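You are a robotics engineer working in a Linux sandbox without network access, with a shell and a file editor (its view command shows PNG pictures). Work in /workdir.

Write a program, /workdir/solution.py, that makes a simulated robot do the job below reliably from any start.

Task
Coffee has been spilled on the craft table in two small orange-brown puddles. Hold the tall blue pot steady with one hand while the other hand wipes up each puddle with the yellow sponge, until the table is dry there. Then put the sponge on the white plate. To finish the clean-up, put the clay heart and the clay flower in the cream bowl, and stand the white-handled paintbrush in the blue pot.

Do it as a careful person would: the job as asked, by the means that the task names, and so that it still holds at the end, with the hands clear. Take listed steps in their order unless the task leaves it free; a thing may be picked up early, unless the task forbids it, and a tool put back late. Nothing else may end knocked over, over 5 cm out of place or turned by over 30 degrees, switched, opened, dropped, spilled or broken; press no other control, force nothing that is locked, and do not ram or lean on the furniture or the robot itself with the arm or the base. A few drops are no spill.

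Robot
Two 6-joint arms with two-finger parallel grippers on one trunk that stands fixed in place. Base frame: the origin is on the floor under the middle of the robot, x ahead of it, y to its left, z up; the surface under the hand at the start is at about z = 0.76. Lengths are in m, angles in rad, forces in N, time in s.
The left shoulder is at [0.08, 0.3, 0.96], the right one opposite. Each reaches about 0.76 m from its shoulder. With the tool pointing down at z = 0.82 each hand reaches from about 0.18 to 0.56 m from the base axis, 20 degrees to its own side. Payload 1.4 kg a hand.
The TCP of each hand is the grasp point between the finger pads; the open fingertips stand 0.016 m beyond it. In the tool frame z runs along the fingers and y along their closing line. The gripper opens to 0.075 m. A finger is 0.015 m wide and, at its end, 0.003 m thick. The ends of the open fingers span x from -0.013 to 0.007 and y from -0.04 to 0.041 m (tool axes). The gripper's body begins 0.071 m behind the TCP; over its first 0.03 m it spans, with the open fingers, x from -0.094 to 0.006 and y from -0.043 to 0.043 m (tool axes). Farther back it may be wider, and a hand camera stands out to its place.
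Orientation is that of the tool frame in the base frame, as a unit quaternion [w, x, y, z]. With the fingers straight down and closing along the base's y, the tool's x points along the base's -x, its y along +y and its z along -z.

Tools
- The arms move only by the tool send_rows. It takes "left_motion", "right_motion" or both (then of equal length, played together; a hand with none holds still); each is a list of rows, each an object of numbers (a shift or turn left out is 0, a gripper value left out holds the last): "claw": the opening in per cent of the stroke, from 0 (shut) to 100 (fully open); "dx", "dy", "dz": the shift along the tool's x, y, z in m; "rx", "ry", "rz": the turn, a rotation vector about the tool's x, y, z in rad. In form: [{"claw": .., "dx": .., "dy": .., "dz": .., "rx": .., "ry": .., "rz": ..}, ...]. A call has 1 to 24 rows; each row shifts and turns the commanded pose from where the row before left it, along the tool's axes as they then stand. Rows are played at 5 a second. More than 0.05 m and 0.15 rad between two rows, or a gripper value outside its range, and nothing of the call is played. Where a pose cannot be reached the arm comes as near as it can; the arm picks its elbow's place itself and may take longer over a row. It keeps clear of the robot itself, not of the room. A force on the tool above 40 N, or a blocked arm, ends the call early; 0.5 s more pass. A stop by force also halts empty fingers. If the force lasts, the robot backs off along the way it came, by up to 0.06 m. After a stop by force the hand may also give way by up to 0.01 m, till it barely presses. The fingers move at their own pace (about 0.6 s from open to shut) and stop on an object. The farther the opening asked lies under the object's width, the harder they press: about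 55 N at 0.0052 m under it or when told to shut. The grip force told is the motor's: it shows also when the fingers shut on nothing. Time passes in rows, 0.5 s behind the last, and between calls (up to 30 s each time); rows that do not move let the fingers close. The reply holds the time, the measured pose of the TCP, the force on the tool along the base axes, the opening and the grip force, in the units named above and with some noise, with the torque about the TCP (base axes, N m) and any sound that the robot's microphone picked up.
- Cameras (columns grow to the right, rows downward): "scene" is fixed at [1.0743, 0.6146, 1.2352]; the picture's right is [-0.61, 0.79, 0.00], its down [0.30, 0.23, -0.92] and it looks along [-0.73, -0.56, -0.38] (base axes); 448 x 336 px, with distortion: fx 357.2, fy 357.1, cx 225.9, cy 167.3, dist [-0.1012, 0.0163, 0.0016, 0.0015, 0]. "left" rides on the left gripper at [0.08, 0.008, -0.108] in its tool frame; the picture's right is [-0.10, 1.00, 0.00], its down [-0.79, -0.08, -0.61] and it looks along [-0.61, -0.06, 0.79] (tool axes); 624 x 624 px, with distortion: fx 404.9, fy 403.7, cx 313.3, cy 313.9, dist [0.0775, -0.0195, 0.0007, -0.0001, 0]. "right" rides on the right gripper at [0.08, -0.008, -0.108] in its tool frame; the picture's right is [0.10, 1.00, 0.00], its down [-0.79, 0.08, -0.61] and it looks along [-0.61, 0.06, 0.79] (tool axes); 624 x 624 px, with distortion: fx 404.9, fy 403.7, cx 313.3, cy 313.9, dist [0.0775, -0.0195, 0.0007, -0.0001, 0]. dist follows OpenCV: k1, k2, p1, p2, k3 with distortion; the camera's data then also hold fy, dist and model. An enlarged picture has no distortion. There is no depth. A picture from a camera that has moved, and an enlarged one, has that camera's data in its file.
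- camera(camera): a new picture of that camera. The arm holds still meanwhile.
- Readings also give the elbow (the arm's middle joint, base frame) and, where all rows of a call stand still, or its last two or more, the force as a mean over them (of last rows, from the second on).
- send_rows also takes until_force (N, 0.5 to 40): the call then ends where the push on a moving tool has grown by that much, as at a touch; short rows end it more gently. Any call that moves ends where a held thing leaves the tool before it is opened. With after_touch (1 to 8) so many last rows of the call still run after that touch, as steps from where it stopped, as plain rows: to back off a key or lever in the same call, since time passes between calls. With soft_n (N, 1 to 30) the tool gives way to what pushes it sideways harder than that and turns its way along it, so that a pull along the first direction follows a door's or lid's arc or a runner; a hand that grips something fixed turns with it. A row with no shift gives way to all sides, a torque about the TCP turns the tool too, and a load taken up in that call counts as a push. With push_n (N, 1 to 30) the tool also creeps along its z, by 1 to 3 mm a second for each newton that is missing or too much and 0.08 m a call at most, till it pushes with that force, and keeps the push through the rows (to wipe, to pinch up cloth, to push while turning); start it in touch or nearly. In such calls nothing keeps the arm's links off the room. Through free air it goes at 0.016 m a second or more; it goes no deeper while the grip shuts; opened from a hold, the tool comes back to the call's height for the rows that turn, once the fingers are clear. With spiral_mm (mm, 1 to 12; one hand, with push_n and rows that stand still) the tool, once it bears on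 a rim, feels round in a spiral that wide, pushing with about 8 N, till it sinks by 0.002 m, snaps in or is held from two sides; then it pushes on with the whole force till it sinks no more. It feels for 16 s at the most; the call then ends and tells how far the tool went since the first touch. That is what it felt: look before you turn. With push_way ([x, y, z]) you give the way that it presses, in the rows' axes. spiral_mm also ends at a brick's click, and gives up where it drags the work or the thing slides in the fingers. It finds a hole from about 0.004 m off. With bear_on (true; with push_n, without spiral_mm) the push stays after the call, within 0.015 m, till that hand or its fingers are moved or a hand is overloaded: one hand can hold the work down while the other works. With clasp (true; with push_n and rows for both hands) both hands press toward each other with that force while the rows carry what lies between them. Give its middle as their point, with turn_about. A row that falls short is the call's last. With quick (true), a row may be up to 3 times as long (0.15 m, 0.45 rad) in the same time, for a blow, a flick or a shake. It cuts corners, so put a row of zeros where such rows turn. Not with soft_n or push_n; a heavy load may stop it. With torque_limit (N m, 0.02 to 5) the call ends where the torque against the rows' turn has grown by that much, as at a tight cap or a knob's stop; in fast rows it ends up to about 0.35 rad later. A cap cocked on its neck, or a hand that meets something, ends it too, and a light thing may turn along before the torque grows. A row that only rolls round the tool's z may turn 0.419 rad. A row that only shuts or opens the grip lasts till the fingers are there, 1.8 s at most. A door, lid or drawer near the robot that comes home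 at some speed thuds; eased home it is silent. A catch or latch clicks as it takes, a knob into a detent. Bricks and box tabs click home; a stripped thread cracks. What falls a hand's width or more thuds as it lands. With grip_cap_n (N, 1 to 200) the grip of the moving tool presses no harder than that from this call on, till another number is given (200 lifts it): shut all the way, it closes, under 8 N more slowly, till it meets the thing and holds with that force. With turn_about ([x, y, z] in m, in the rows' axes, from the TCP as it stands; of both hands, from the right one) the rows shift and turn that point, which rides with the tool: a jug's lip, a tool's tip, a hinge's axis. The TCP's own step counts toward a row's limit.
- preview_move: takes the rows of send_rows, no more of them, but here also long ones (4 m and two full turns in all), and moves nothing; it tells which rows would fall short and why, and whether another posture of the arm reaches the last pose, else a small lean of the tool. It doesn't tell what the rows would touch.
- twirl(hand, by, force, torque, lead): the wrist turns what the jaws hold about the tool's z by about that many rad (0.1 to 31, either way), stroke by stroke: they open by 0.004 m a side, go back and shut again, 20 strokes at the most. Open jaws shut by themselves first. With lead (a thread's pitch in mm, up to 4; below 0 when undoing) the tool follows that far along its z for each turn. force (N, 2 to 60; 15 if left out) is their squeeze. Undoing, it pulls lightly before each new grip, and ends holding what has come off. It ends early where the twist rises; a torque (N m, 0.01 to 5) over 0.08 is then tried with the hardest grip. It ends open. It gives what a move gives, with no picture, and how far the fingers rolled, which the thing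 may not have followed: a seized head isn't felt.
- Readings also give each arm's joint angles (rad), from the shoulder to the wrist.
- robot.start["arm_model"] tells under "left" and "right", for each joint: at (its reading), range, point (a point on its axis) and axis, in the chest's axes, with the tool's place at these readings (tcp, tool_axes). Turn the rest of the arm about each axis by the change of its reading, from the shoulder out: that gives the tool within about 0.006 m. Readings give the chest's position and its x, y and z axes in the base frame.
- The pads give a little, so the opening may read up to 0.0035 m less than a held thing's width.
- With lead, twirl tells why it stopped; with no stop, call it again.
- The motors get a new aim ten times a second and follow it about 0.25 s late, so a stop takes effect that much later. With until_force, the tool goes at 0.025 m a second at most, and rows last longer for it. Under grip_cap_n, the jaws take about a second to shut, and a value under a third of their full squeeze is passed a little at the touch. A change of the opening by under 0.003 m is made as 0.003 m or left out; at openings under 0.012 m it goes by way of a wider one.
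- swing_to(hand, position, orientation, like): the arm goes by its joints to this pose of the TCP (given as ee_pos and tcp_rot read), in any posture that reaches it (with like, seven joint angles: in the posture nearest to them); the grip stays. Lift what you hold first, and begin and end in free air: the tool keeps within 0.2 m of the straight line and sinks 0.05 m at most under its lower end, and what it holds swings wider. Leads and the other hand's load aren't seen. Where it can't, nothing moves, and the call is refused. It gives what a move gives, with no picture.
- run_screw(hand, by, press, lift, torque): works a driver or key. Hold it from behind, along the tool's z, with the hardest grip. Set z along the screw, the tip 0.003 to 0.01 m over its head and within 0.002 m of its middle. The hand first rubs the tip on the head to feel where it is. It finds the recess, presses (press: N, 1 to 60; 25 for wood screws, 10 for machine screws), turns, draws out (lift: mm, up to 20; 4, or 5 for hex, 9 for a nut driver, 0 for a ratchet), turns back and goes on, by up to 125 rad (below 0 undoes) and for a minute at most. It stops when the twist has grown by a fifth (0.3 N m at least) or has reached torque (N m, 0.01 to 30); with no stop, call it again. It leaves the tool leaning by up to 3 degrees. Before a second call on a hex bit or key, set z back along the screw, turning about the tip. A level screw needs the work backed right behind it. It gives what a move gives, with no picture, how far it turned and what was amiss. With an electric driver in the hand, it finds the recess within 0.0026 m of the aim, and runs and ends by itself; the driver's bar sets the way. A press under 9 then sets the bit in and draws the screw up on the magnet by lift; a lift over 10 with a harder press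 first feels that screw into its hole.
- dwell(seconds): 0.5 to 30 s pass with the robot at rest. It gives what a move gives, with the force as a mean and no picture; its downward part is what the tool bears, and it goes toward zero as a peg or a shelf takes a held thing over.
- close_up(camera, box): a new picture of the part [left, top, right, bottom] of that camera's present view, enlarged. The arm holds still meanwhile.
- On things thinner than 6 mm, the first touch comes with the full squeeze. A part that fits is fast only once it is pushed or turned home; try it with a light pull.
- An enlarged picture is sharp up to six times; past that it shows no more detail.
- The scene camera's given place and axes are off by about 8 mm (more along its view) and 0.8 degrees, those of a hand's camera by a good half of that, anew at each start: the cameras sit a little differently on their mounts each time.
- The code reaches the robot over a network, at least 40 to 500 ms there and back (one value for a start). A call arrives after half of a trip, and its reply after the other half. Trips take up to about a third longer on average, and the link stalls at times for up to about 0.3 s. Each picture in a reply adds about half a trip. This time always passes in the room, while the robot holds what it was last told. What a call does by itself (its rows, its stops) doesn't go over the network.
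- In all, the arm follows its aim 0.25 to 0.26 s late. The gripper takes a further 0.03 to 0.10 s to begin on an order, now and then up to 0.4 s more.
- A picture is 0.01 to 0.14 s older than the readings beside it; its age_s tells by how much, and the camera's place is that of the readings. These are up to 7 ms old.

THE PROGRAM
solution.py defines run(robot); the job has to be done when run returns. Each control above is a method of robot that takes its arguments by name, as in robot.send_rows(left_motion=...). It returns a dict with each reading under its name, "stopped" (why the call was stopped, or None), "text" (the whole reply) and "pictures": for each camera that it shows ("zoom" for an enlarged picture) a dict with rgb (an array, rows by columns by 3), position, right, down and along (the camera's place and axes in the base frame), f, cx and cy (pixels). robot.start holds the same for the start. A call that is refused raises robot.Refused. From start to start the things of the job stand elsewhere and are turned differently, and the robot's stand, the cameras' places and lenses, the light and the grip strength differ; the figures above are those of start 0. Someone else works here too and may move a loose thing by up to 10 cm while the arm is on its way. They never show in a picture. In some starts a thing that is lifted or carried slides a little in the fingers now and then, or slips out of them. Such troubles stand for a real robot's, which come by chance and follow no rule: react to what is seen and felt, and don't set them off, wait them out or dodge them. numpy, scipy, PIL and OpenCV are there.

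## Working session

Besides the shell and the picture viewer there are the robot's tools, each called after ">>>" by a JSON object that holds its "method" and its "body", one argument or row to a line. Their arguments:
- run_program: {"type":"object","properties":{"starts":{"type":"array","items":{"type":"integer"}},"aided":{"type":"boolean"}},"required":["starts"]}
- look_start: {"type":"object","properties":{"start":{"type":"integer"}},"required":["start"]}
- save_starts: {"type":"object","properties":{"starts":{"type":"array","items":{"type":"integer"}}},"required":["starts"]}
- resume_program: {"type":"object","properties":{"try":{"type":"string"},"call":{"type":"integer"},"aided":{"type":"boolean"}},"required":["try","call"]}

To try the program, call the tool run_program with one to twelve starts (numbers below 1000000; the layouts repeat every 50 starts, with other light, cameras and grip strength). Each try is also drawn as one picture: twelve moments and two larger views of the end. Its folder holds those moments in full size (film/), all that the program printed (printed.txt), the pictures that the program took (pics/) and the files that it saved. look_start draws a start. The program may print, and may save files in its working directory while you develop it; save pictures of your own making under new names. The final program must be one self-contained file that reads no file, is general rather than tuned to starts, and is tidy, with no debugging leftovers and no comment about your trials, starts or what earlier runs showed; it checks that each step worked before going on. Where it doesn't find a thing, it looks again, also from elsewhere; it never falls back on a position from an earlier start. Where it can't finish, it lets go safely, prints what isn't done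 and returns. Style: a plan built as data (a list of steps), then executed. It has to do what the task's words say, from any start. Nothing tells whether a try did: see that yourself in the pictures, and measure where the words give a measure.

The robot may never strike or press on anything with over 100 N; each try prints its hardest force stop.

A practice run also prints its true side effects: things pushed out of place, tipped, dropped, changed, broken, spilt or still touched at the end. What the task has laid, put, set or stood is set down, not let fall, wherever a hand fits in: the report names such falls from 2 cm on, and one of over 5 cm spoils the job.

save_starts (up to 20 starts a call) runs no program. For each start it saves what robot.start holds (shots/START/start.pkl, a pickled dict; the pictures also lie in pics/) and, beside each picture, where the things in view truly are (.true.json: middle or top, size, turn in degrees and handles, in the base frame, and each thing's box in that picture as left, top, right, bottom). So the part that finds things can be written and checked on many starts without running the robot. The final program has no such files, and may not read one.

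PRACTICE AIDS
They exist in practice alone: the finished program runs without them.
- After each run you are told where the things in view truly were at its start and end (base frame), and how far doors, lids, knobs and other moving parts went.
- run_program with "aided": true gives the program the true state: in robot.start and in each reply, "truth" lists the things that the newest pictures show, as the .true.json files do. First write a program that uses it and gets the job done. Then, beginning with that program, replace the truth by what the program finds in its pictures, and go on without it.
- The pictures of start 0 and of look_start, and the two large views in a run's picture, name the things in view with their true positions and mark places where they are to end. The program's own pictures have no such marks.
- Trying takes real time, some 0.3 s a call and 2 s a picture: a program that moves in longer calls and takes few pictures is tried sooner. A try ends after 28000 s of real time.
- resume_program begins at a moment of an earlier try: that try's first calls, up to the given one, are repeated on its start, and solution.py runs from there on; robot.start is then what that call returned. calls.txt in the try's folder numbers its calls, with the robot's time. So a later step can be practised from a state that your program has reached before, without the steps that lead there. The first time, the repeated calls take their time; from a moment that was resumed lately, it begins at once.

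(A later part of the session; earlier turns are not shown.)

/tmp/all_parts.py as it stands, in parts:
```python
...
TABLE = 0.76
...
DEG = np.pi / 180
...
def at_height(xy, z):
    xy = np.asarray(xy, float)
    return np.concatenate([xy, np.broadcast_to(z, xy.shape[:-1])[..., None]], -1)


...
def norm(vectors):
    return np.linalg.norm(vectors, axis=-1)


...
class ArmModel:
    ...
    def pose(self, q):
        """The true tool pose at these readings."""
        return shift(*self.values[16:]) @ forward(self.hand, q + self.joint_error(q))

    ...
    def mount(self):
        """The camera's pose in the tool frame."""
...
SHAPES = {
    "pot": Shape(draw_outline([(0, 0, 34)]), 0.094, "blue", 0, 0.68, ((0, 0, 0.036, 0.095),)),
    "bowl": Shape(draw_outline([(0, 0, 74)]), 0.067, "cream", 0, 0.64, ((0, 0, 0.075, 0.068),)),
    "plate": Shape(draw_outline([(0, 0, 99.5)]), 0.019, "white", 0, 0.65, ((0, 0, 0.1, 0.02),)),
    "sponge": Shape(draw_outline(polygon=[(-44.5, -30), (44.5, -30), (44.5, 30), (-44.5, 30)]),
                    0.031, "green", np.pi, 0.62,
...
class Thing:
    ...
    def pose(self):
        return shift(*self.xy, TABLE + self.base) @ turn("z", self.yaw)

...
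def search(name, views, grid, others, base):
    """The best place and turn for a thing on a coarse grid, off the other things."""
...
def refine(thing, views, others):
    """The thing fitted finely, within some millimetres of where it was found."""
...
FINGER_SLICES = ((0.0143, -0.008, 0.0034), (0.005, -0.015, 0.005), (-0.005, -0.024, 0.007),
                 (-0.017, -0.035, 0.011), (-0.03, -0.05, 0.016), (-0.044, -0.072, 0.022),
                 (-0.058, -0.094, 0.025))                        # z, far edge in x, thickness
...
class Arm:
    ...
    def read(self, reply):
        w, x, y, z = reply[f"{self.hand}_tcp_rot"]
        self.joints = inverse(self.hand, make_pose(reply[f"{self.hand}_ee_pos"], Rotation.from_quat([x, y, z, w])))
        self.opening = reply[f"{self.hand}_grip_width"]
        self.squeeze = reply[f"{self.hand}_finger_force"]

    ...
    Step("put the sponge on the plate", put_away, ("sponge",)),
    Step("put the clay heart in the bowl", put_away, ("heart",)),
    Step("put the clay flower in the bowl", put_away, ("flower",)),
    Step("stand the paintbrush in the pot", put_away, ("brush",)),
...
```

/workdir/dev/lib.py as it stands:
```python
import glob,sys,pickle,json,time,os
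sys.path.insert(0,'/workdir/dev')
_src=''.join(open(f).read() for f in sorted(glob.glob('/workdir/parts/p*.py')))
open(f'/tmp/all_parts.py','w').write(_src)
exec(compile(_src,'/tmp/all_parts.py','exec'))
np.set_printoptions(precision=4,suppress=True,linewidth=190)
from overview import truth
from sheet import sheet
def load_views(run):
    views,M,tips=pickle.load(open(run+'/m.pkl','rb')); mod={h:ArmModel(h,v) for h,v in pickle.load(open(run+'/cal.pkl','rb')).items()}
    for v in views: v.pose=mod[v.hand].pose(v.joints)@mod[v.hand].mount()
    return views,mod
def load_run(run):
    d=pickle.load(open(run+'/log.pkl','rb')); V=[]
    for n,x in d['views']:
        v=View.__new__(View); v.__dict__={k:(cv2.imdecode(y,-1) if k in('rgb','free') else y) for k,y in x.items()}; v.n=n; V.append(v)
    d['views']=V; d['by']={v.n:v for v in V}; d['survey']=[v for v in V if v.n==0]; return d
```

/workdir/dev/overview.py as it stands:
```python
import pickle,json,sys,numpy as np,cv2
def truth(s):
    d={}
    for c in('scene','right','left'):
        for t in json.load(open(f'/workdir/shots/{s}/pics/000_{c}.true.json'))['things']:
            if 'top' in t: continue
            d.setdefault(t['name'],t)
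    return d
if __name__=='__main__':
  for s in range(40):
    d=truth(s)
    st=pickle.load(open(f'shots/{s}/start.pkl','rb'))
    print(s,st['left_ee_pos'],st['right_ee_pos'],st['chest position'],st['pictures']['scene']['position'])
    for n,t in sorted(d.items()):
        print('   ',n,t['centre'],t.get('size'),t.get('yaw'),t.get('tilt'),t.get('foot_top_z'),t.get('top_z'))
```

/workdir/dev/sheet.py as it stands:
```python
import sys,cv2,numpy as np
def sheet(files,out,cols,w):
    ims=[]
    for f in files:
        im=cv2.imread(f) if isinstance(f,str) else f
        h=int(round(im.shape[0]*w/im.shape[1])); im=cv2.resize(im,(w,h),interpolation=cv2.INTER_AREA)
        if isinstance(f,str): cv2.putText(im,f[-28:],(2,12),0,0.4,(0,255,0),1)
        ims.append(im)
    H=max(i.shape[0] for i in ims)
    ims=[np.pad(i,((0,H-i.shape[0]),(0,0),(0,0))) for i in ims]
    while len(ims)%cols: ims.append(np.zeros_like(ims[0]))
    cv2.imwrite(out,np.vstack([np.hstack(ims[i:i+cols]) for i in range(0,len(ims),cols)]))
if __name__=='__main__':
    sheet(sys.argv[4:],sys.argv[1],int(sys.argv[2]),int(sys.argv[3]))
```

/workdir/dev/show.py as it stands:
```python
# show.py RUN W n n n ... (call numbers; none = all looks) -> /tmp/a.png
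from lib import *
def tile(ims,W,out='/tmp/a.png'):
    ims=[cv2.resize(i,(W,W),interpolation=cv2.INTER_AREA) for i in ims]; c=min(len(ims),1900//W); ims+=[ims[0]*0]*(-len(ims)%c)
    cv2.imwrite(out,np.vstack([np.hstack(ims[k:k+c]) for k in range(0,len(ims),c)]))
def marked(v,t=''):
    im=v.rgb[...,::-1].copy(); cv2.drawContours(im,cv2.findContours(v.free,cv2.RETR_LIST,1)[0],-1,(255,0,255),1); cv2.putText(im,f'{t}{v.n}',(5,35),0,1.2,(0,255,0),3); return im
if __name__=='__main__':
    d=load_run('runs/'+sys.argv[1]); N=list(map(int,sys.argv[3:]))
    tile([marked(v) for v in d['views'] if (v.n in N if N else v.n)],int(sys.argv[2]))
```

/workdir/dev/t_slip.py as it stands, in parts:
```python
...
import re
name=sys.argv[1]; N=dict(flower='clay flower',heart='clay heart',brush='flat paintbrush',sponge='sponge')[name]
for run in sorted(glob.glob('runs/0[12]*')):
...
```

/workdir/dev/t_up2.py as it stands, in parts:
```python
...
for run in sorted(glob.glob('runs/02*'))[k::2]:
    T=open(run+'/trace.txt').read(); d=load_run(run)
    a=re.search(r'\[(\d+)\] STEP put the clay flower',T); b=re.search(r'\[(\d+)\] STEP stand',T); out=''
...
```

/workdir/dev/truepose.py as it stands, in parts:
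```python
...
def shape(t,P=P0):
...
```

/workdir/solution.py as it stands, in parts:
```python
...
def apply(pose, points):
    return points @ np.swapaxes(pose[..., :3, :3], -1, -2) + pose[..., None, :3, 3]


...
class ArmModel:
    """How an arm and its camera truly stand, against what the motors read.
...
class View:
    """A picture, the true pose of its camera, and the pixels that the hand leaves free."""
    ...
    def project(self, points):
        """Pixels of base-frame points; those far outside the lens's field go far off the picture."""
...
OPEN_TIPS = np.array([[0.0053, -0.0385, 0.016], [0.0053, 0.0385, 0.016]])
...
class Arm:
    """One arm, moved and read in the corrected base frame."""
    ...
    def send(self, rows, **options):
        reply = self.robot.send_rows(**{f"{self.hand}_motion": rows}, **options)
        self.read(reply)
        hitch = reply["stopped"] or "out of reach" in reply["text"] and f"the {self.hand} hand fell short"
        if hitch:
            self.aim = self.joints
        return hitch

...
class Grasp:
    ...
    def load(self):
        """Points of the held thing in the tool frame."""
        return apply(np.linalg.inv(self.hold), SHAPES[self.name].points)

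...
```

View /tmp/a.png

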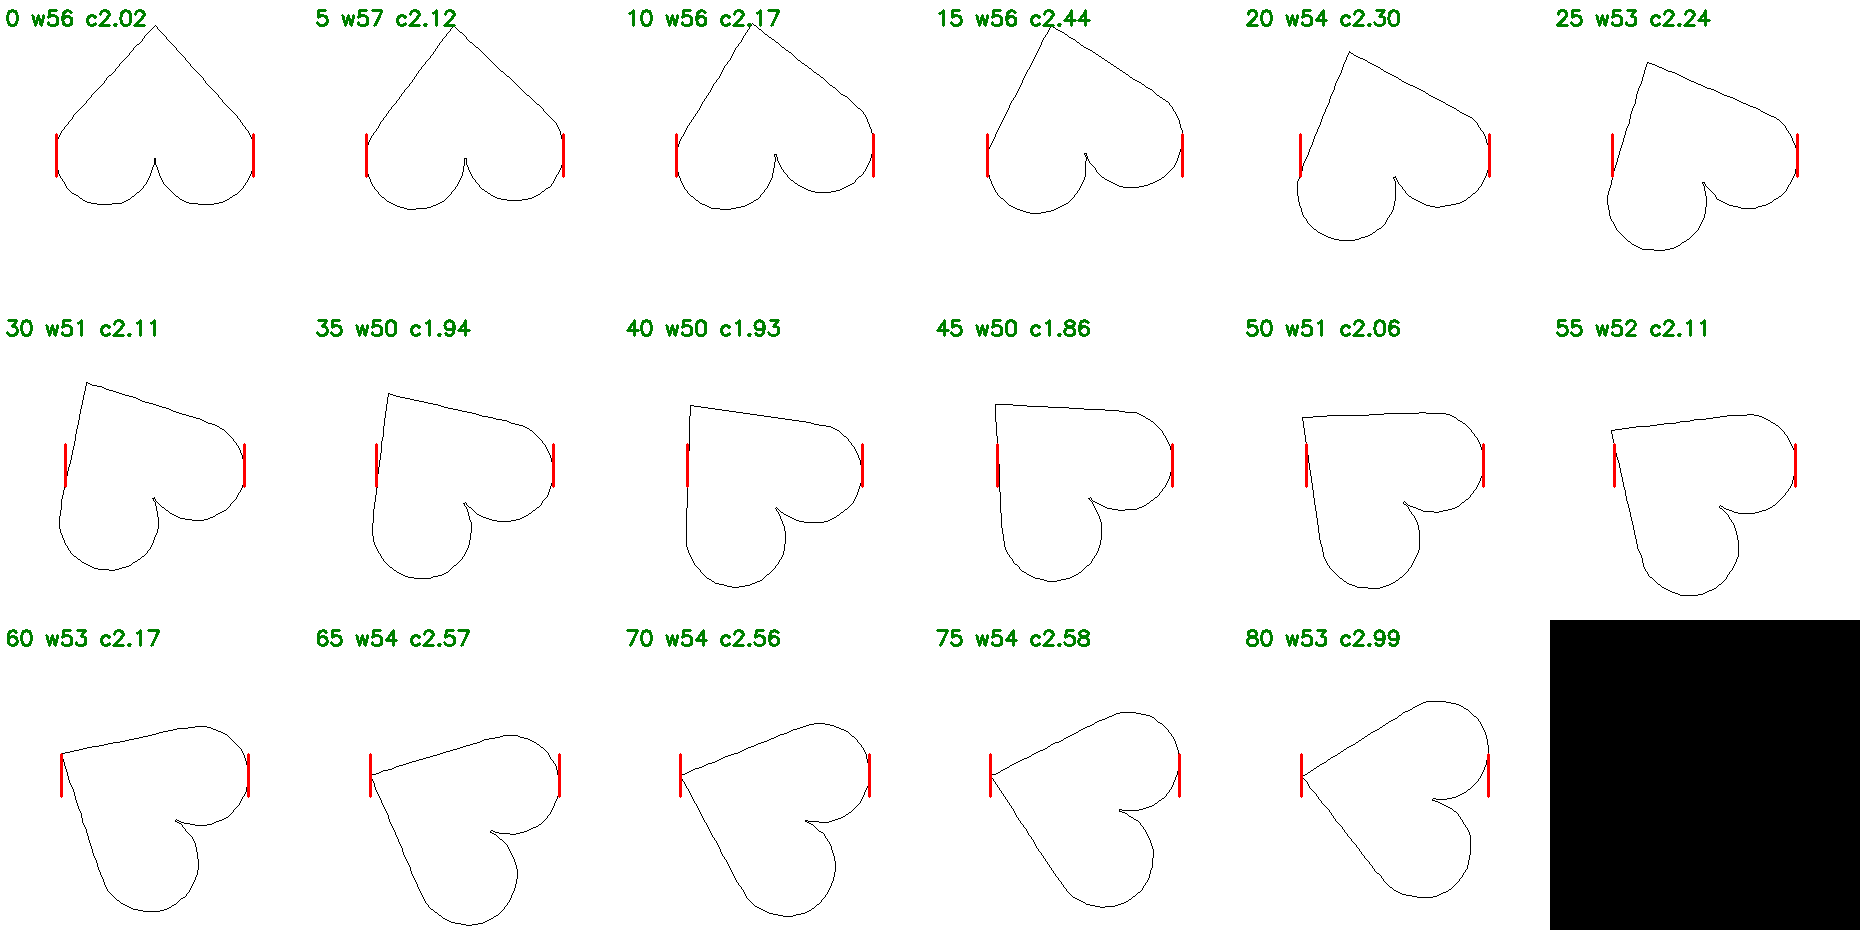

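```bash
cd /workdir && cat > dev/t_base.py <<'E'
from lib import *
import re
name=sys.argv[1]; N=dict(flower='clay flower',heart='clay heart',brush='flat paintbrush',sponge='sponge')[name]
for run in sorted(glob.glob('runs/'+sys.argv[2]+'*')):
    T=open(run+'/trace.txt').read(); d=load_run(run)
    s=re.search(r'see %s\((\S+),(\S+),(\S+)\)'%name,T); t0=next(x for n,k,r in d['log'] for x in r.get('truth') or [] if x['name']==N)
    off=np.array([float(s[1]),float(s[2])])-t0['centre'][:2]
    for m in re.finditer(r'grasp %s (\w+) w(\d+) tilt(\S+) .*\n((?:.*see.*\n)*)'%name,T):
        out=''; done=set()
        for k in re.finditer(r'\[(\d+)\]    see %s\((\S+),(\S+),(\S+)\)'%name,m[4]):
            n=int(k[1])
            if n in done: continue
            done.add(n); v=d['by'][n]; th=Thing(name,np.array([float(k[2]),float(k[3])]),float(k[4])*DEG)
            t=next((x for x in d['log'][n-1][2].get('truth') or [] if x['name']==N),None)
            if not t: continue
            cam=v.pose[:3,3]; h=cam[2]-TABLE-SHAPES[name].level; f=(th.xy-cam[:2])/norm(th.xy-cam[:2])
            fits=[refine(replace(th,base=b,xy=cam[:2]+(th.xy-cam[:2])*(h-b)/h),[v],[]) for b in np.arange(-.012,.0121,.001)]
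            b=max(fits,key=lambda x:x.score); e=lambda x:(x.xy-t['centre'][:2]-off)@f*1e3
            out+=f' | h{h*1e3:4.0f} s{fits[12].score:.2f} fwd {e(fits[12]):4.0f} -> base {b.base*1e3:3.0f} s{b.score:.2f} fwd {e(b):4.0f}'
        print(run[5:].ljust(13),'t',m[3],out,flush=True)
E
export OMP_NUM_THREADS=1; python dev/t_base.py heart 021 > /tmp/u0 & python dev/t_base.py flower 021 >/tmp/u1; wait; cat /tmp/u0; echo; cat /tmp/u1
```

```text
021_start101  t 30  | h 148 s0.93 fwd   -2 -> base  -5 s0.95 fwd    4 | h  85 s0.87 fwd   -2 -> base  -5 s0.93 fwd    7
021_start101  t 30  | h 146 s0.88 fwd    0 -> base  -6 s0.90 fwd    8 | h  86 s0.80 fwd   -1 -> base  -6 s0.85 fwd    9
021_start101  t 45  | h 110 s0.90 fwd   -2 -> base  -4 s0.93 fwd    4 | h  52 s0.82 fwd   -5 -> base  -4 s0.88 fwd    6
021_start101  t 30  | h 147 s0.91 fwd    1 -> base  -6 s0.93 fwd    8 | h  86 s0.84 fwd   -1 -> base  -6 s0.89 fwd    9
021_start101  t 25  | h 160 s0.94 fwd    1 -> base  -5 s0.96 fwd    6 | h  96 s0.88 fwd    0 -> base  -6 s0.95 fwd    8
021_start102  t 20  | h 168 s0.92 fwd   -0 -> base  -5 s0.94 fwd    5 | h 104 s0.90 fwd    1 -> base  -4 s0.92 fwd    5
021_start105  t 40  | h 126 s0.93 fwd    1 -> base  -2 s0.93 fwd    4 | h  65 s0.89 fwd    3 -> base  -1 s0.89 fwd    5
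021_start108  t 40  | h 121 s0.83 fwd   -1 -> base  -6 s0.87 fwd    8 | h  63 s0.74 fwd   -3 -> base  -4 s0.80 fwd    6
021_start113  t 40  | h 128 s0.91 fwd    1 -> base  -4 s0.93 fwd    7 | h  67 s0.85 fwd    0 -> base  -4 s0.90 fwd    9
021_start116  t 30  | h 148 s0.97 fwd   -1 -> base  -2 s0.98 fwd    1 | h  83 s0.91 fwd   -1 -> base  -3 s0.94 fwd    3
021_start118  t 25  | h 163 s0.95 fwd    2 -> base  -2 s0.96 fwd    5 | h 100 s0.88 fwd    2 -> base  -3 s0.90 fwd    7
021_start122  t 40  | h 124 s0.92 fwd    0 -> base  -5 s0.94 fwd    8 | h  60 s0.84 fwd   -1 -> base  -5 s0.91 fwd   10
021_start130  t 25  | h 157 s0.95 fwd    0 -> base  -2 s0.95 fwd    3 | h  96 s0.87 fwd    0 -> base  -2 s0.89 fwd    3
021_start131  t 45  | h 109 s0.90 fwd    0 -> base  -5 s0.93 fwd    9 | h  51 s0.72 fwd   -2 -> base  -3 s0.76 fwd    7
021_start134  t 25  | h 160 s0.90 fwd    0 -> base  -6 s0.93 fwd    6 | h  98 s0.46 fwd   -2 -> base  -8 s0.53 fwd    9
021_start138  t 40  | h 124 s0.91 fwd   -2 -> base  -5 s0.94 fwd    5 | h  66 s0.78 fwd   -3 -> base  -6 s0.90 fwd   10

021_start101  t 20  | h 165 s0.76 fwd   -0 -> base   2 s0.76 fwd   -2 | h 103 s0.52 fwd    0 -> base   1 s0.52 fwd   -1
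021_start102  t 15  | h 172 s0.69 fwd   -0 -> base   5 s0.69 fwd   -4 | h 110 s0.66 fwd    1 -> base   0 s0.66 fwd    1
021_start105  t 35  | h 137 s0.67 fwd    1 -> base   1 s0.67 fwd    0 | h  74 s0.53 fwd    2 -> base   4 s0.57 fwd   -1
021_start108  t 40  | h 121 s0.69 fwd    0 -> base   1 s0.69 fwd   -1 | h  60 s0.61 fwd   -2 -> base   0 s0.61 fwd   -2
021_start113  t 45  | h 112 s0.56 fwd    1 -> base   0 s0.56 fwd    1 | h  53 s0.42 fwd  -13 -> base -12 s0.51 fwd   25
021_start116  t 35  | h 131 s0.67 fwd   -1 -> base  -1 s0.67 fwd    1 | h  72 s0.60 fwd   -2 -> base  -2 s0.61 fwd    2
021_start118  t 45  | h 104 s0.59 fwd    0 -> base   4 s0.61 fwd   -7 | h  48 s0.44 fwd   -3 -> base   0 s0.44 fwd   -3
021_start118  t 25  | h 160 s0.59 fwd    5 -> base   5 s0.61 fwd   -1 | h  97 s0.49 fwd    7 -> base   6 s0.53 fwd   -0
021_start122  t 45  | h 107 s0.52 fwd    4 -> base   3 s0.53 fwd   -1 | h  49 s0.44 fwd    3 -> base  -1 s0.44 fwd    5
021_start130  t 25  | h 156 s0.69 fwd    2 -> base   2 s0.69 fwd   -0 | h  93 s0.62 fwd    1 -> base   1 s0.62 fwd   -0
021_start130  t 15  | h 173 s0.77 fwd    0 -> base   6 s0.80 fwd   -5 | h 112 s0.49 fwd    2 -> base   4 s0.52 fwd   -2
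021_start131  t 45  | h 107 s0.70 fwd    3 -> base   2 s0.71 fwd   -0 | h  49 s0.60 fwd    3 -> base   2 s0.62 fwd   -1
021_start134  t 35  | h 134 s0.67 fwd    1 -> base   2 s0.68 fwd   -1 | h  72 s0.64 fwd    2 -> base   2 s0.65 fwd   -0
021_start138  t 35  | h 134 s0.68 fwd    1 -> base  -2 s0.69 fwd    3
021_start138  t 25  | h 157 s0.75 fwd    1 -> base   0 s0.75 fwd    1 | h  93 s0.70 fwd    3 -> base   5 s0.70 fwd   -1
021_start138  t 30  | h 144 s0.72 fwd    5 -> base   2 s0.73 fwd    4 | h  83 s0.59 fwd    6 -> base   4 s0.61 fwd    4
021_start138  t 25  | h 157 s0.47 fwd    8 -> base   5 s0.47 fwd    2 | h  94 s0.38 fwd   -6 -> base -12 s0.41 fwd    5
```

```bash
cd /workdir && cat parts/p*.py > solution.py && python - <<'E' >> solution.py
import pickle
d=pickle.load(open('/workdir/runs/021_start101/log.pkl','rb'))
print('CAL=',{h:v.tolist() for h,v in d['cal'].items()})
print('''
def run(robot):
    np.set_printoptions(precision=4,suppress=True)
    a=Arm(robot,"right"); a.model=ArmModel("right",np.array(CAL["right"]))
    robot.camera(camera="right")
    s=View(robot.camera(camera="scene")["pictures"]["scene"]); u,v=s.project(np.array([.63,-.275,.775]))
    robot.close_up(camera="scene",box=[int(u-30),int(v-22),int(u+30),int(v+22)])
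    for k in range(8):
        d=a.pose[:3,:3].T@[0,0,-.003]
        a.send([dict(dx=d[0],dy=d[1],dz=d[2])]); print(k,a.pose[:3,3],apply(a.pose,OPEN_TIPS)[:,2]-TABLE)
    robot.camera(camera="right")
''')
E
```

```text
(no output)
```

>>> {"method": "resume_program", "body": {
  "try": "021_start101",
  "call": 108,
  "aided": true
}}

```text
start 101: the program ran to its end; ended at 263 s after 12 calls; force stops 0; side effects: none; picture: runs/022_start101/film.png
truly, at the start (base frame, m): brush pot middle [0.469, -0.256, 0.808], turned -110.0 degrees; sponge middle [0.498, 0.09, 0.776]; side plate middle [0.544, 0.375, 0.77], turned -92.0 degrees; clay heart middle [0.64, -0.275, 0.766], turned 180.0 degrees; cereal bowl middle [0.467, -0.471, 0.794], turned 133.0 degrees; clay flower middle [0.613, -0.138, 0.777], turned -165.0 degrees; flat paintbrush middle [0.417, -0.33, 0.764], turned 179.0 degrees; brush pot top [0.469, -0.256, 0.764], turned -110.0 degrees
truly, at the end (base frame, m): brush pot middle [0.471, -0.257, 0.808], turned -107.0 degrees; sponge middle [0.548, 0.376, 0.782]; side plate middle [0.544, 0.375, 0.77], turned -92.0 degrees; clay heart middle [0.64, -0.275, 0.766], turned 180.0 degrees; cereal bowl middle [0.467, -0.471, 0.794], turned 133.0 degrees; clay flower middle [0.613, -0.138, 0.777], turned -165.0 degrees; flat paintbrush middle [0.417, -0.33, 0.764], turned 179.0 degrees; brush pot top [0.471, -0.257, 0.764], turned -107.0 degrees; right table drawer middle [0.579, -0.39, 0.653], slid to 0.0 (shut 0.0, open 0.33); silver paint bottle middle [0.921, -0.281, 0.819], turned 180.0 degrees; raw sienna paint bottle middle [0.915, -0.178, 0.789], turned -4.0 degrees; water pot middle [0.793, -0.016, 0.8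], turned 180.0 degrees; paint cap middle [0.919, -0.136, 0.789], turned -4.0 degrees; raw sienna bottle flip lid middle [0.92, -0.125, 0.789], turned to 0.0 degrees (shut 0.0, open 150.0); snow white paint bottle middle [0.948, -0.204, 0.796], turned -37.0 degrees; paint cap middle [0.947, -0.163, 0.802], turned -37.0 degrees
truly, parts that move: left table drawer slides from 0 (shut) to 330 (open) mm: 0 at the start, 0 to 0 on the way, 0 at the end; right table drawer slides from 0 (shut) to 330 (open) mm: 0 at the start, 0 to 0 on the way, 0 at the end; raw sienna bottle flip lid turns from 0 (shut) to 150 (open) degrees: 0 at the start, 0 to 0 on the way, 0 at the end
0 [ 0.6232 -0.2722  0.7763] [-0.0001 -0.0003]
1 [ 0.6232 -0.2724  0.7761] [-0.0003 -0.0005]
2 [ 0.6231 -0.2723  0.7758] [-0.0006 -0.0009]
3 [ 0.6233 -0.2727  0.7758] [-0.0006 -0.001 ]
4 [ 0.6233 -0.2725  0.7756] [-0.0008 -0.0012]
5 [ 0.6234 -0.2728  0.7748] [-0.0015 -0.0019]
6 [ 0.6235 -0.2728  0.7747] [-0.0017 -0.0021]
7 [ 0.6235 -0.2726  0.774 ] [-0.0021 -0.0028]
```

```bash
cd /workdir && ls runs/022_start101/pics/*.png; python - <<'E'
import cv2,glob,numpy as np
F=sorted(glob.glob('/workdir/runs/022_start101/pics/*.png'))
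z=[f for f in F if 'zoom' in f][-1]; r=[f for f in F if 'right' in f][-2]
a=cv2.imread(z); a=cv2.resize(a,(a.shape[1]*800//a.shape[0],800)); b=cv2.resize(cv2.imread(r)[130:430,170:470],(800,800))
cv2.imwrite('/tmp/a.png',np.hstack([a,b]))
E
```

```text
runs/022_start101/pics/134_right.png
runs/022_start101/pics/135_scene.png
runs/022_start101/pics/136_zoom.png
runs/022_start101/pics/145_right.png
```

View /tmp/a.png

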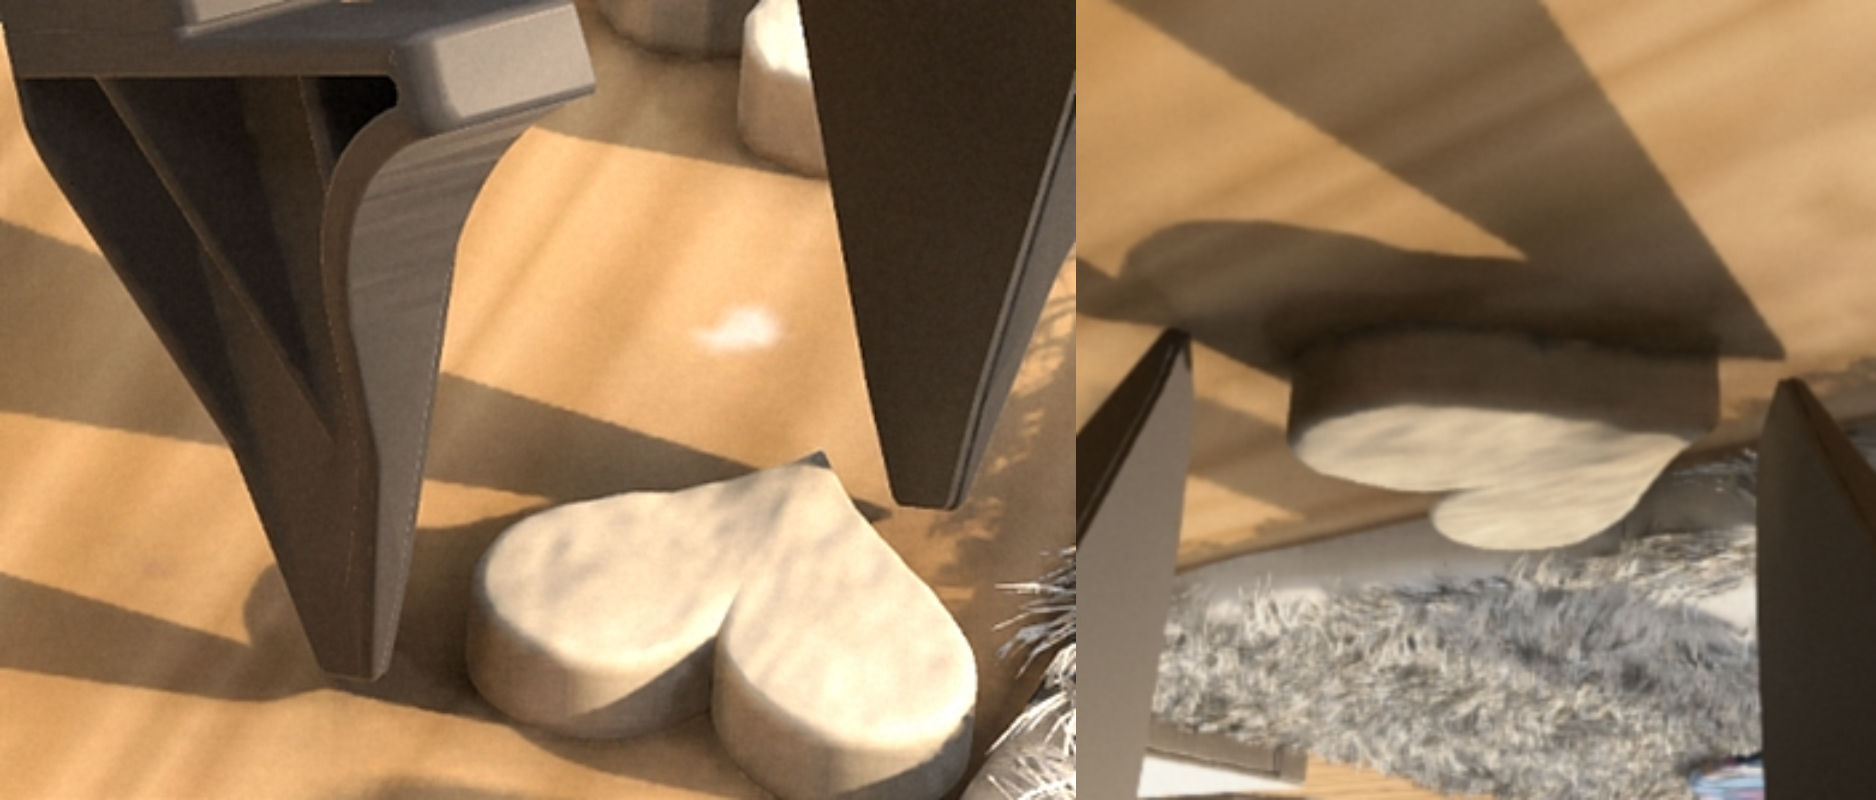

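```bash
cd /workdir && cat > dev/t_ov.py <<'E'
from show import *
d=load_run('runs/021_start101'); M=ArmModel('right',d['cal']['right'])
j=json.load(open('runs/022_start101/pics/134_right.json')); print(j)
j['rgb']=cv2.imread('runs/022_start101/pics/134_right.png')[...,::-1]
v=View(j,'right'); v.pose=M.pose(v.joints)@M.mount()
th=refine(Thing('heart',np.array([.636,-.272]),-179*DEG),[d['by'][101]],[]); print(th)
ims=[]
for w in(d['by'][101],d['by'][104],v):
    c=w.project(at_height(th.xy,TABLE)); S=3; r=105
    im=cv2.resize(cv2.getRectSubPix(w.rgb[...,::-1].copy(),(2*r+40,2*r+40),tuple(map(float,c))),None,fx=S,fy=S)
    f=lambda P:((w.project(P)-c+r+20)*S).astype(np.int32)
    for z,col in((0,(255,0,0)),(.012,(0,0,255))): cv2.polylines(im,[f(apply(th.pose,at_height(SHAPES['heart'].outline,z)))],True,col,1)
    T=M.pose(w.joints)
    for s in(-1,1): cv2.polylines(im,[f(apply(T,np.array([(.0065,s*.0375,-.02),(.0065,s*.0375,.016),(-.008,s*.0375,.016),(-.035,s*.0375,-.017)])))],False,(0,255,0),1)
    ims.append(im)
tile(ims,630)
E
python dev/t_ov.py
```

```text
{'position': [0.5185, -0.2022, 0.8317], 'right': [0.5596, 0.8283, 0.0274], 'down': [0.2547, -0.2033, 0.9454], 'along': [0.7886, -0.5221, -0.3248], 'f': 404.9, 'cx': 313.3, 'cy': 313.9, 'fy': 403.7, 'dist': [0.0775, -0.0195, 0.0007, -0.0001, 0], 'model': 'radial', 'age_s': 0.044}
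Thing(name='heart', xy=array([ 0.636, -0.272]), yaw=np.float64(-3.136511645717792), base=0.0, score=np.float64(0.9280564317295632), in_view=np.float32(1.0), contents=(), upturned=None)
```

View /tmp/a.png

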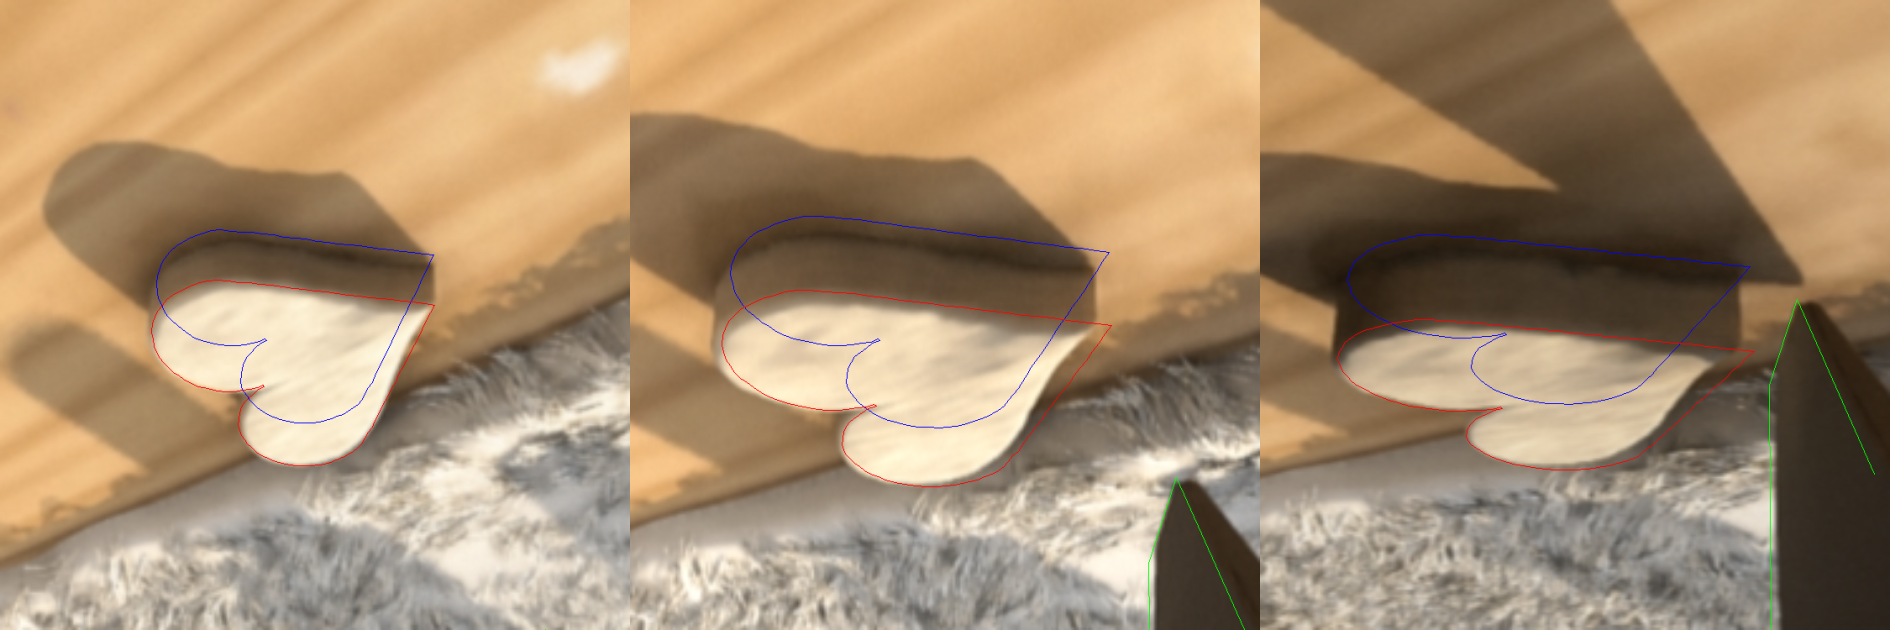

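```bash
cd /workdir && cat >> dev/t_ov.py <<'E'
j=json.load(open('runs/022_start101/pics/136_zoom.json')); print(j); im=cv2.imread('runs/022_start101/pics/136_zoom.png'); j['rgb']=im; z=View(j); print(im.shape)
k=1200/im.shape[0]; im=cv2.resize(im,None,fx=k,fy=k); T=M.pose(v.joints)
off=np.array([385,675])*1.5-z.project(apply(T,np.array([(.0065,-.0375,.016)]))[0])*k
f=lambda P:(z.project(P)*k+off).astype(np.int32)
for s in(-1,1):
    cv2.polylines(im,[f(apply(T,np.array([(.0065,s*.0375,-.058),(.0065,s*.0375,.016),(-.008,s*.0375,.016)]+[(e,s*.0375,zz) for zz,e,t in FINGER_SLICES])))],False,(0,255,0),1)
    for x in np.arange(-.04,.0101,.005):
        for zz in np.arange(-.04,.0201,.005): cv2.circle(im,f(apply(T,np.array([(x,s*.0375,zz)]))[0]).tolist(),4 if abs(x)+abs(zz)<1e-6 else 2,(0,255,255),-1)
for zz,col in((0,(255,0,0)),(.012,(0,0,255))): cv2.polylines(im,[f(apply(th.pose,at_height(SHAPES['heart'].outline,zz)))],True,col,1)
cv2.imwrite('/tmp/a.png',im)
E
python dev/t_ov.py | tail -2
```

```text
{'position': [0.8252, -0.957, 1.2726], 'right': [0.8848, 0.4659, 0.0], 'down': [0.1869, -0.3549, -0.916], 'along': [-0.4268, 0.8105, -0.4011], 'f': 3005.0, 'cx': -295.4, 'cy': -468.2, 'age_s': 0.048}
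(333, 448, 3)
```

View /tmp/a.png

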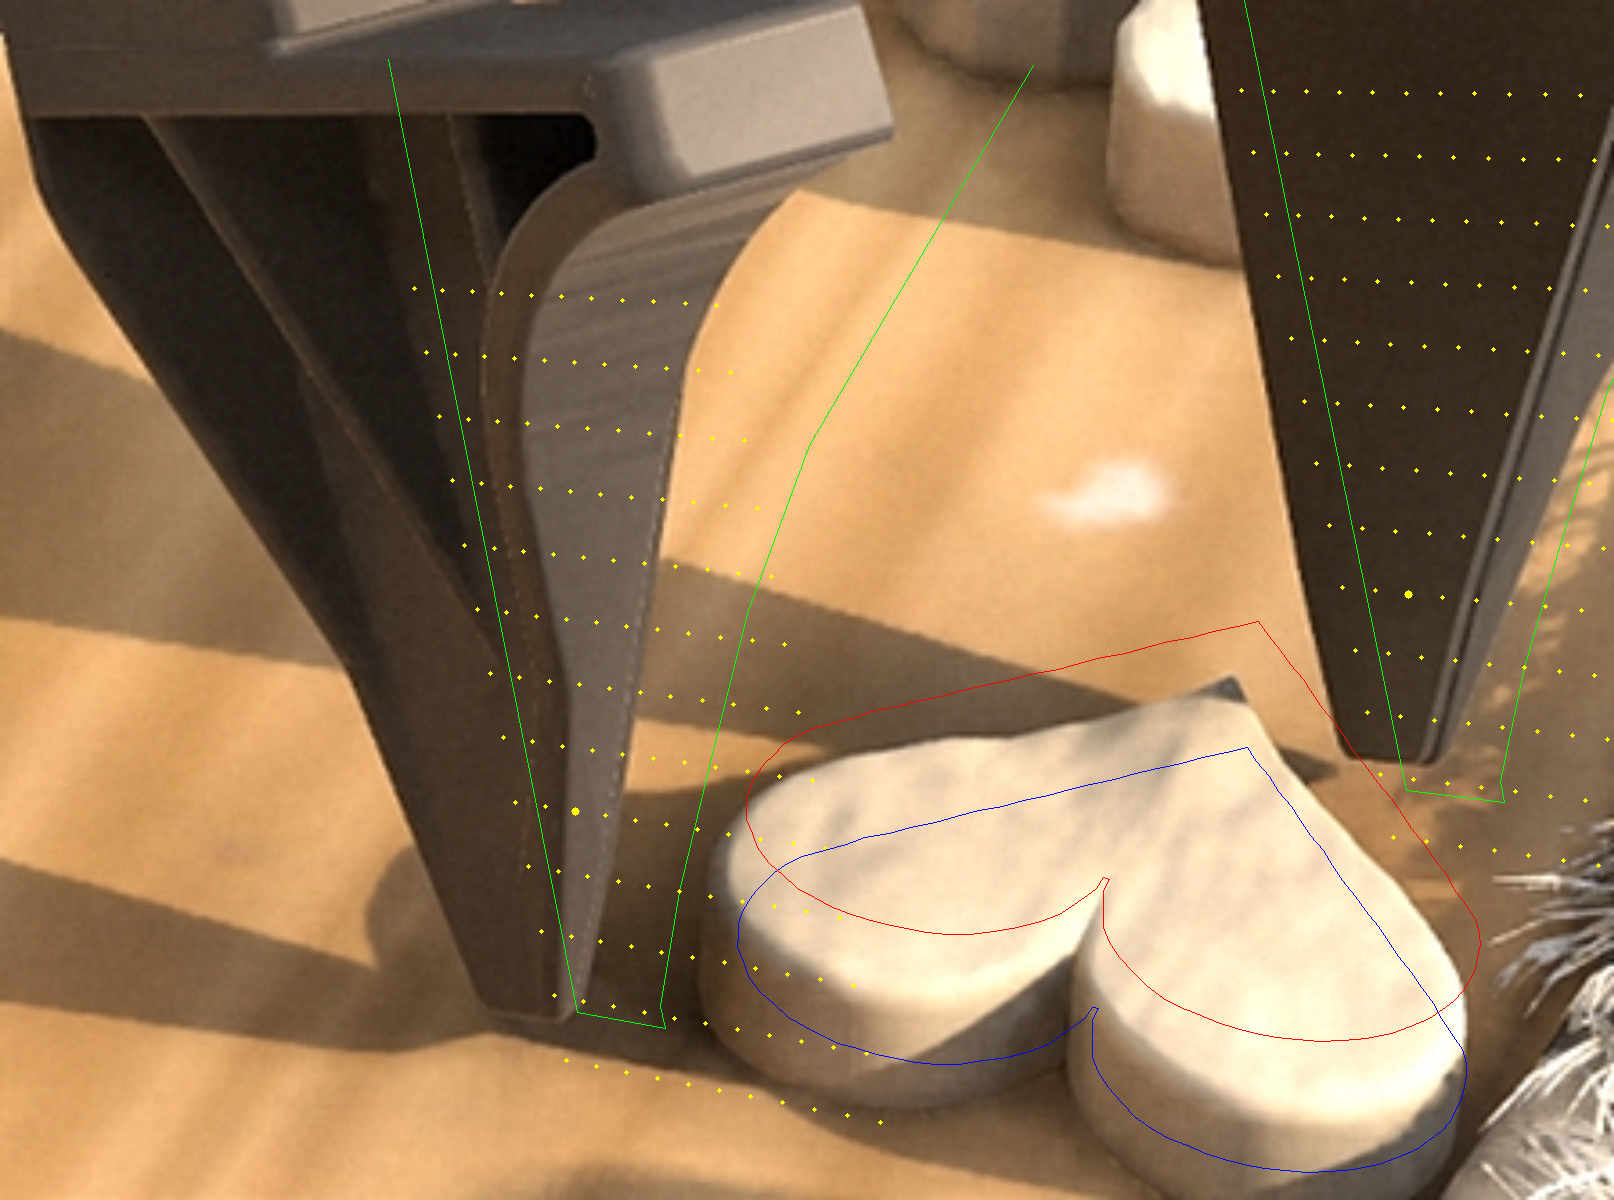

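```bash
cd /workdir && cat > dev/t_ov2.py <<'E'
from show import *
import re
name=sys.argv[1]; L=float(sys.argv[3]); SHAPES[name]=replace(SHAPES[name],level=L); ims=[]
for run in sorted(glob.glob('runs/'+sys.argv[2]+'*')):
    T=open(run+'/trace.txt').read(); d=load_run(run)
    m=re.search(r'grasp %s (\w+) w(\d+) tilt(\S+) .*\n((?:.*see.*\n)*)'%name,T)
    K=list(re.finditer(r'\[(\d+)\]    see %s\((\S+),(\S+),(\S+)\)'%name,m[4])); k=K[0]
    th=refine(Thing(name,np.array([float(k[2]),float(k[3])]),float(k[4])*DEG),[d['by'][int(k[1])]],[])
    w=d['by'][int(K[-1][1])]
    c=w.project(at_height(th.xy,TABLE+.006)); S=3; r=95 if name=='heart' else 125
    im=cv2.resize(cv2.getRectSubPix(w.rgb[...,::-1].copy(),(2*r,2*r),tuple(map(float,c))),None,fx=S,fy=S)
    f=lambda P:((w.project(P)-c+r)*S).astype(np.int32)
    for z,col in((0,(255,0,0)),(L,(0,0,255))): cv2.polylines(im,[f(apply(th.pose,at_height(SHAPES[name].outline,z)))],True,col,1)
    cv2.putText(im,run[-3:]+' t'+m[3],(5,35),0,1.2,(0,255,0),3); ims.append(im)
tile(ims,450)
E
python dev/t_ov2.py heart 021 .010
```

```text
(no output)
```

View /tmp/a.png

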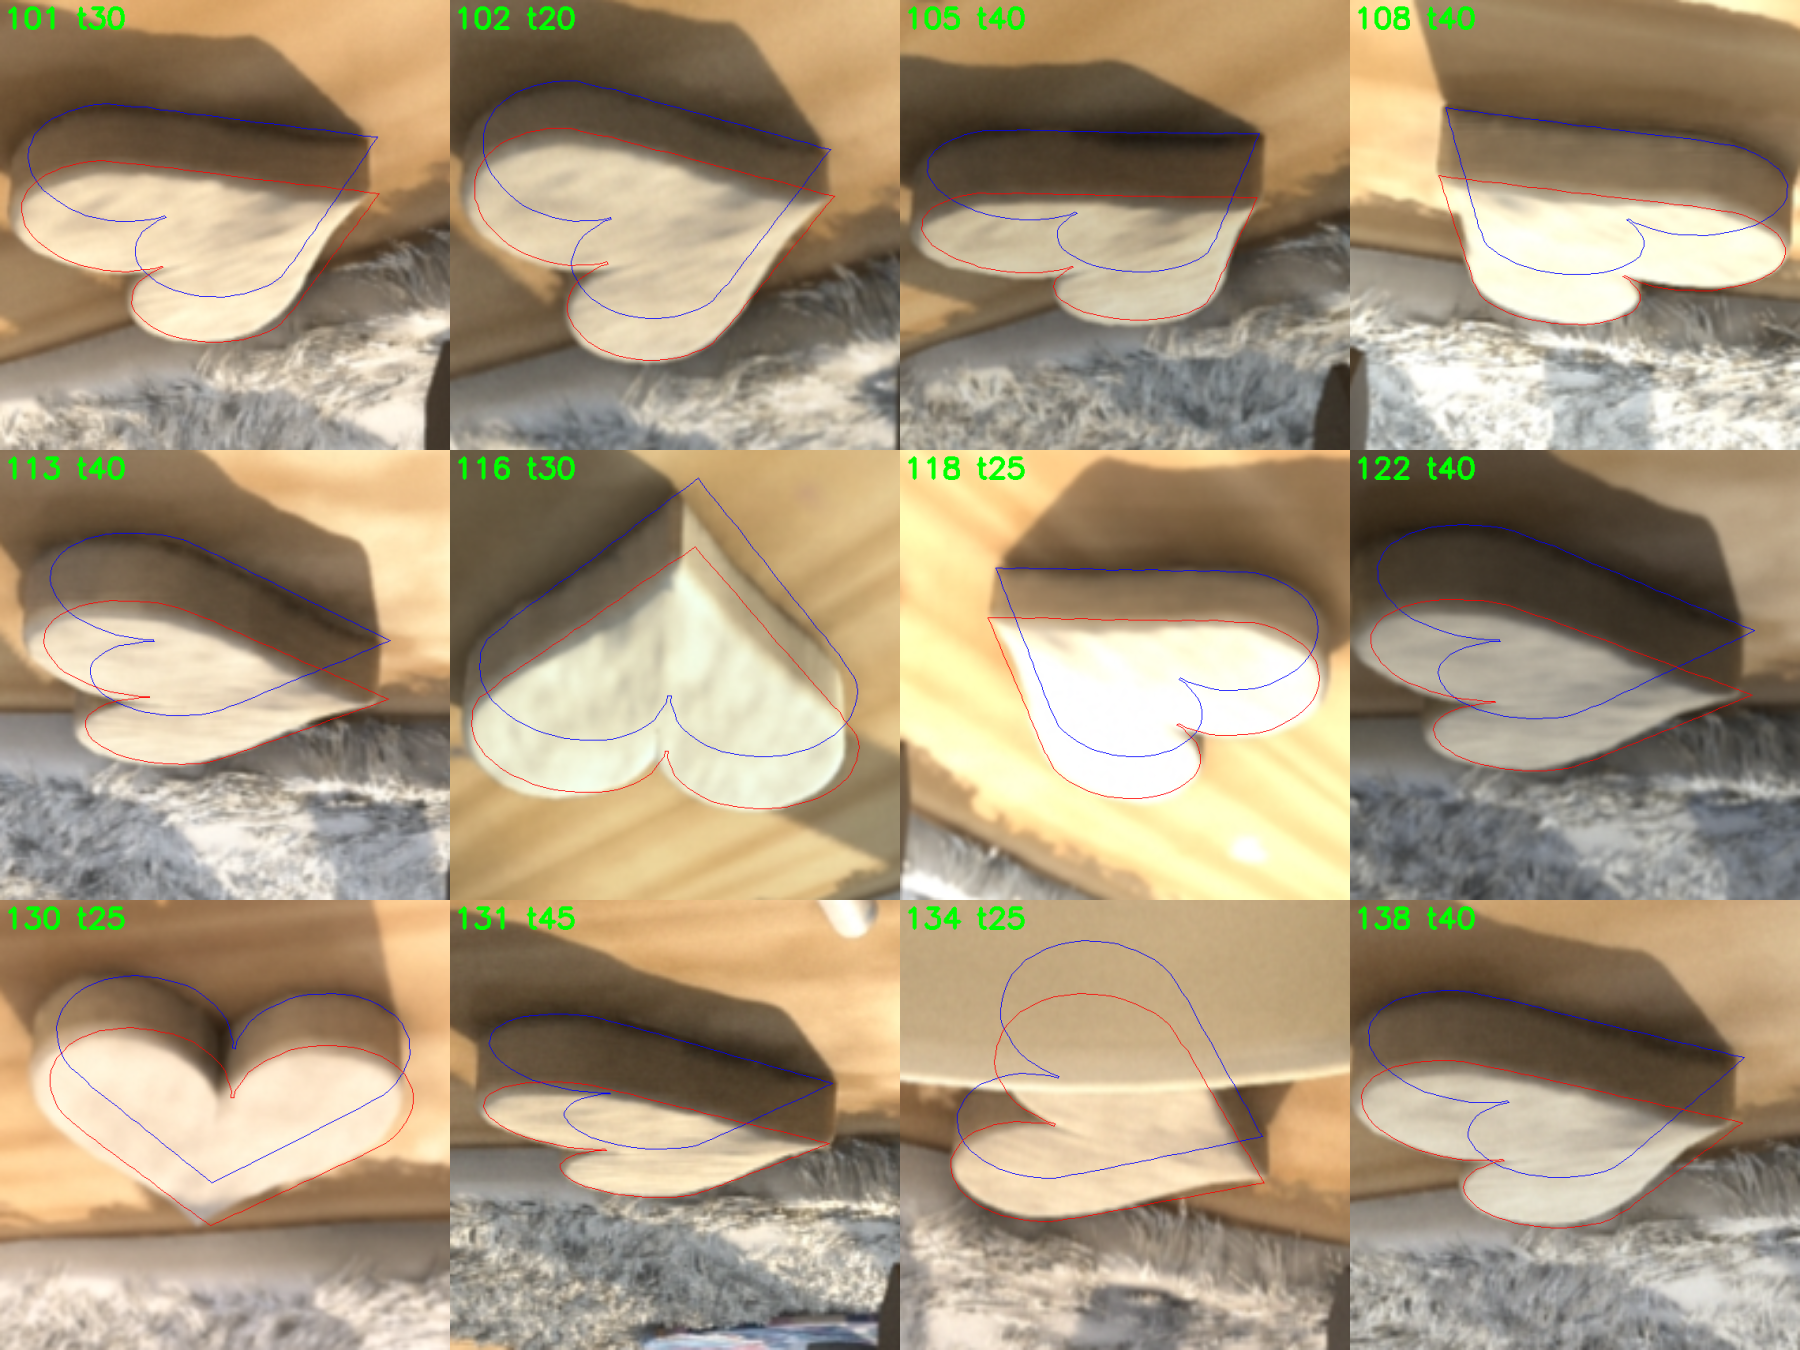

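```bash
cd /workdir && python dev/t_ov2.py flower 021 .013
```

```text
(no output)
```

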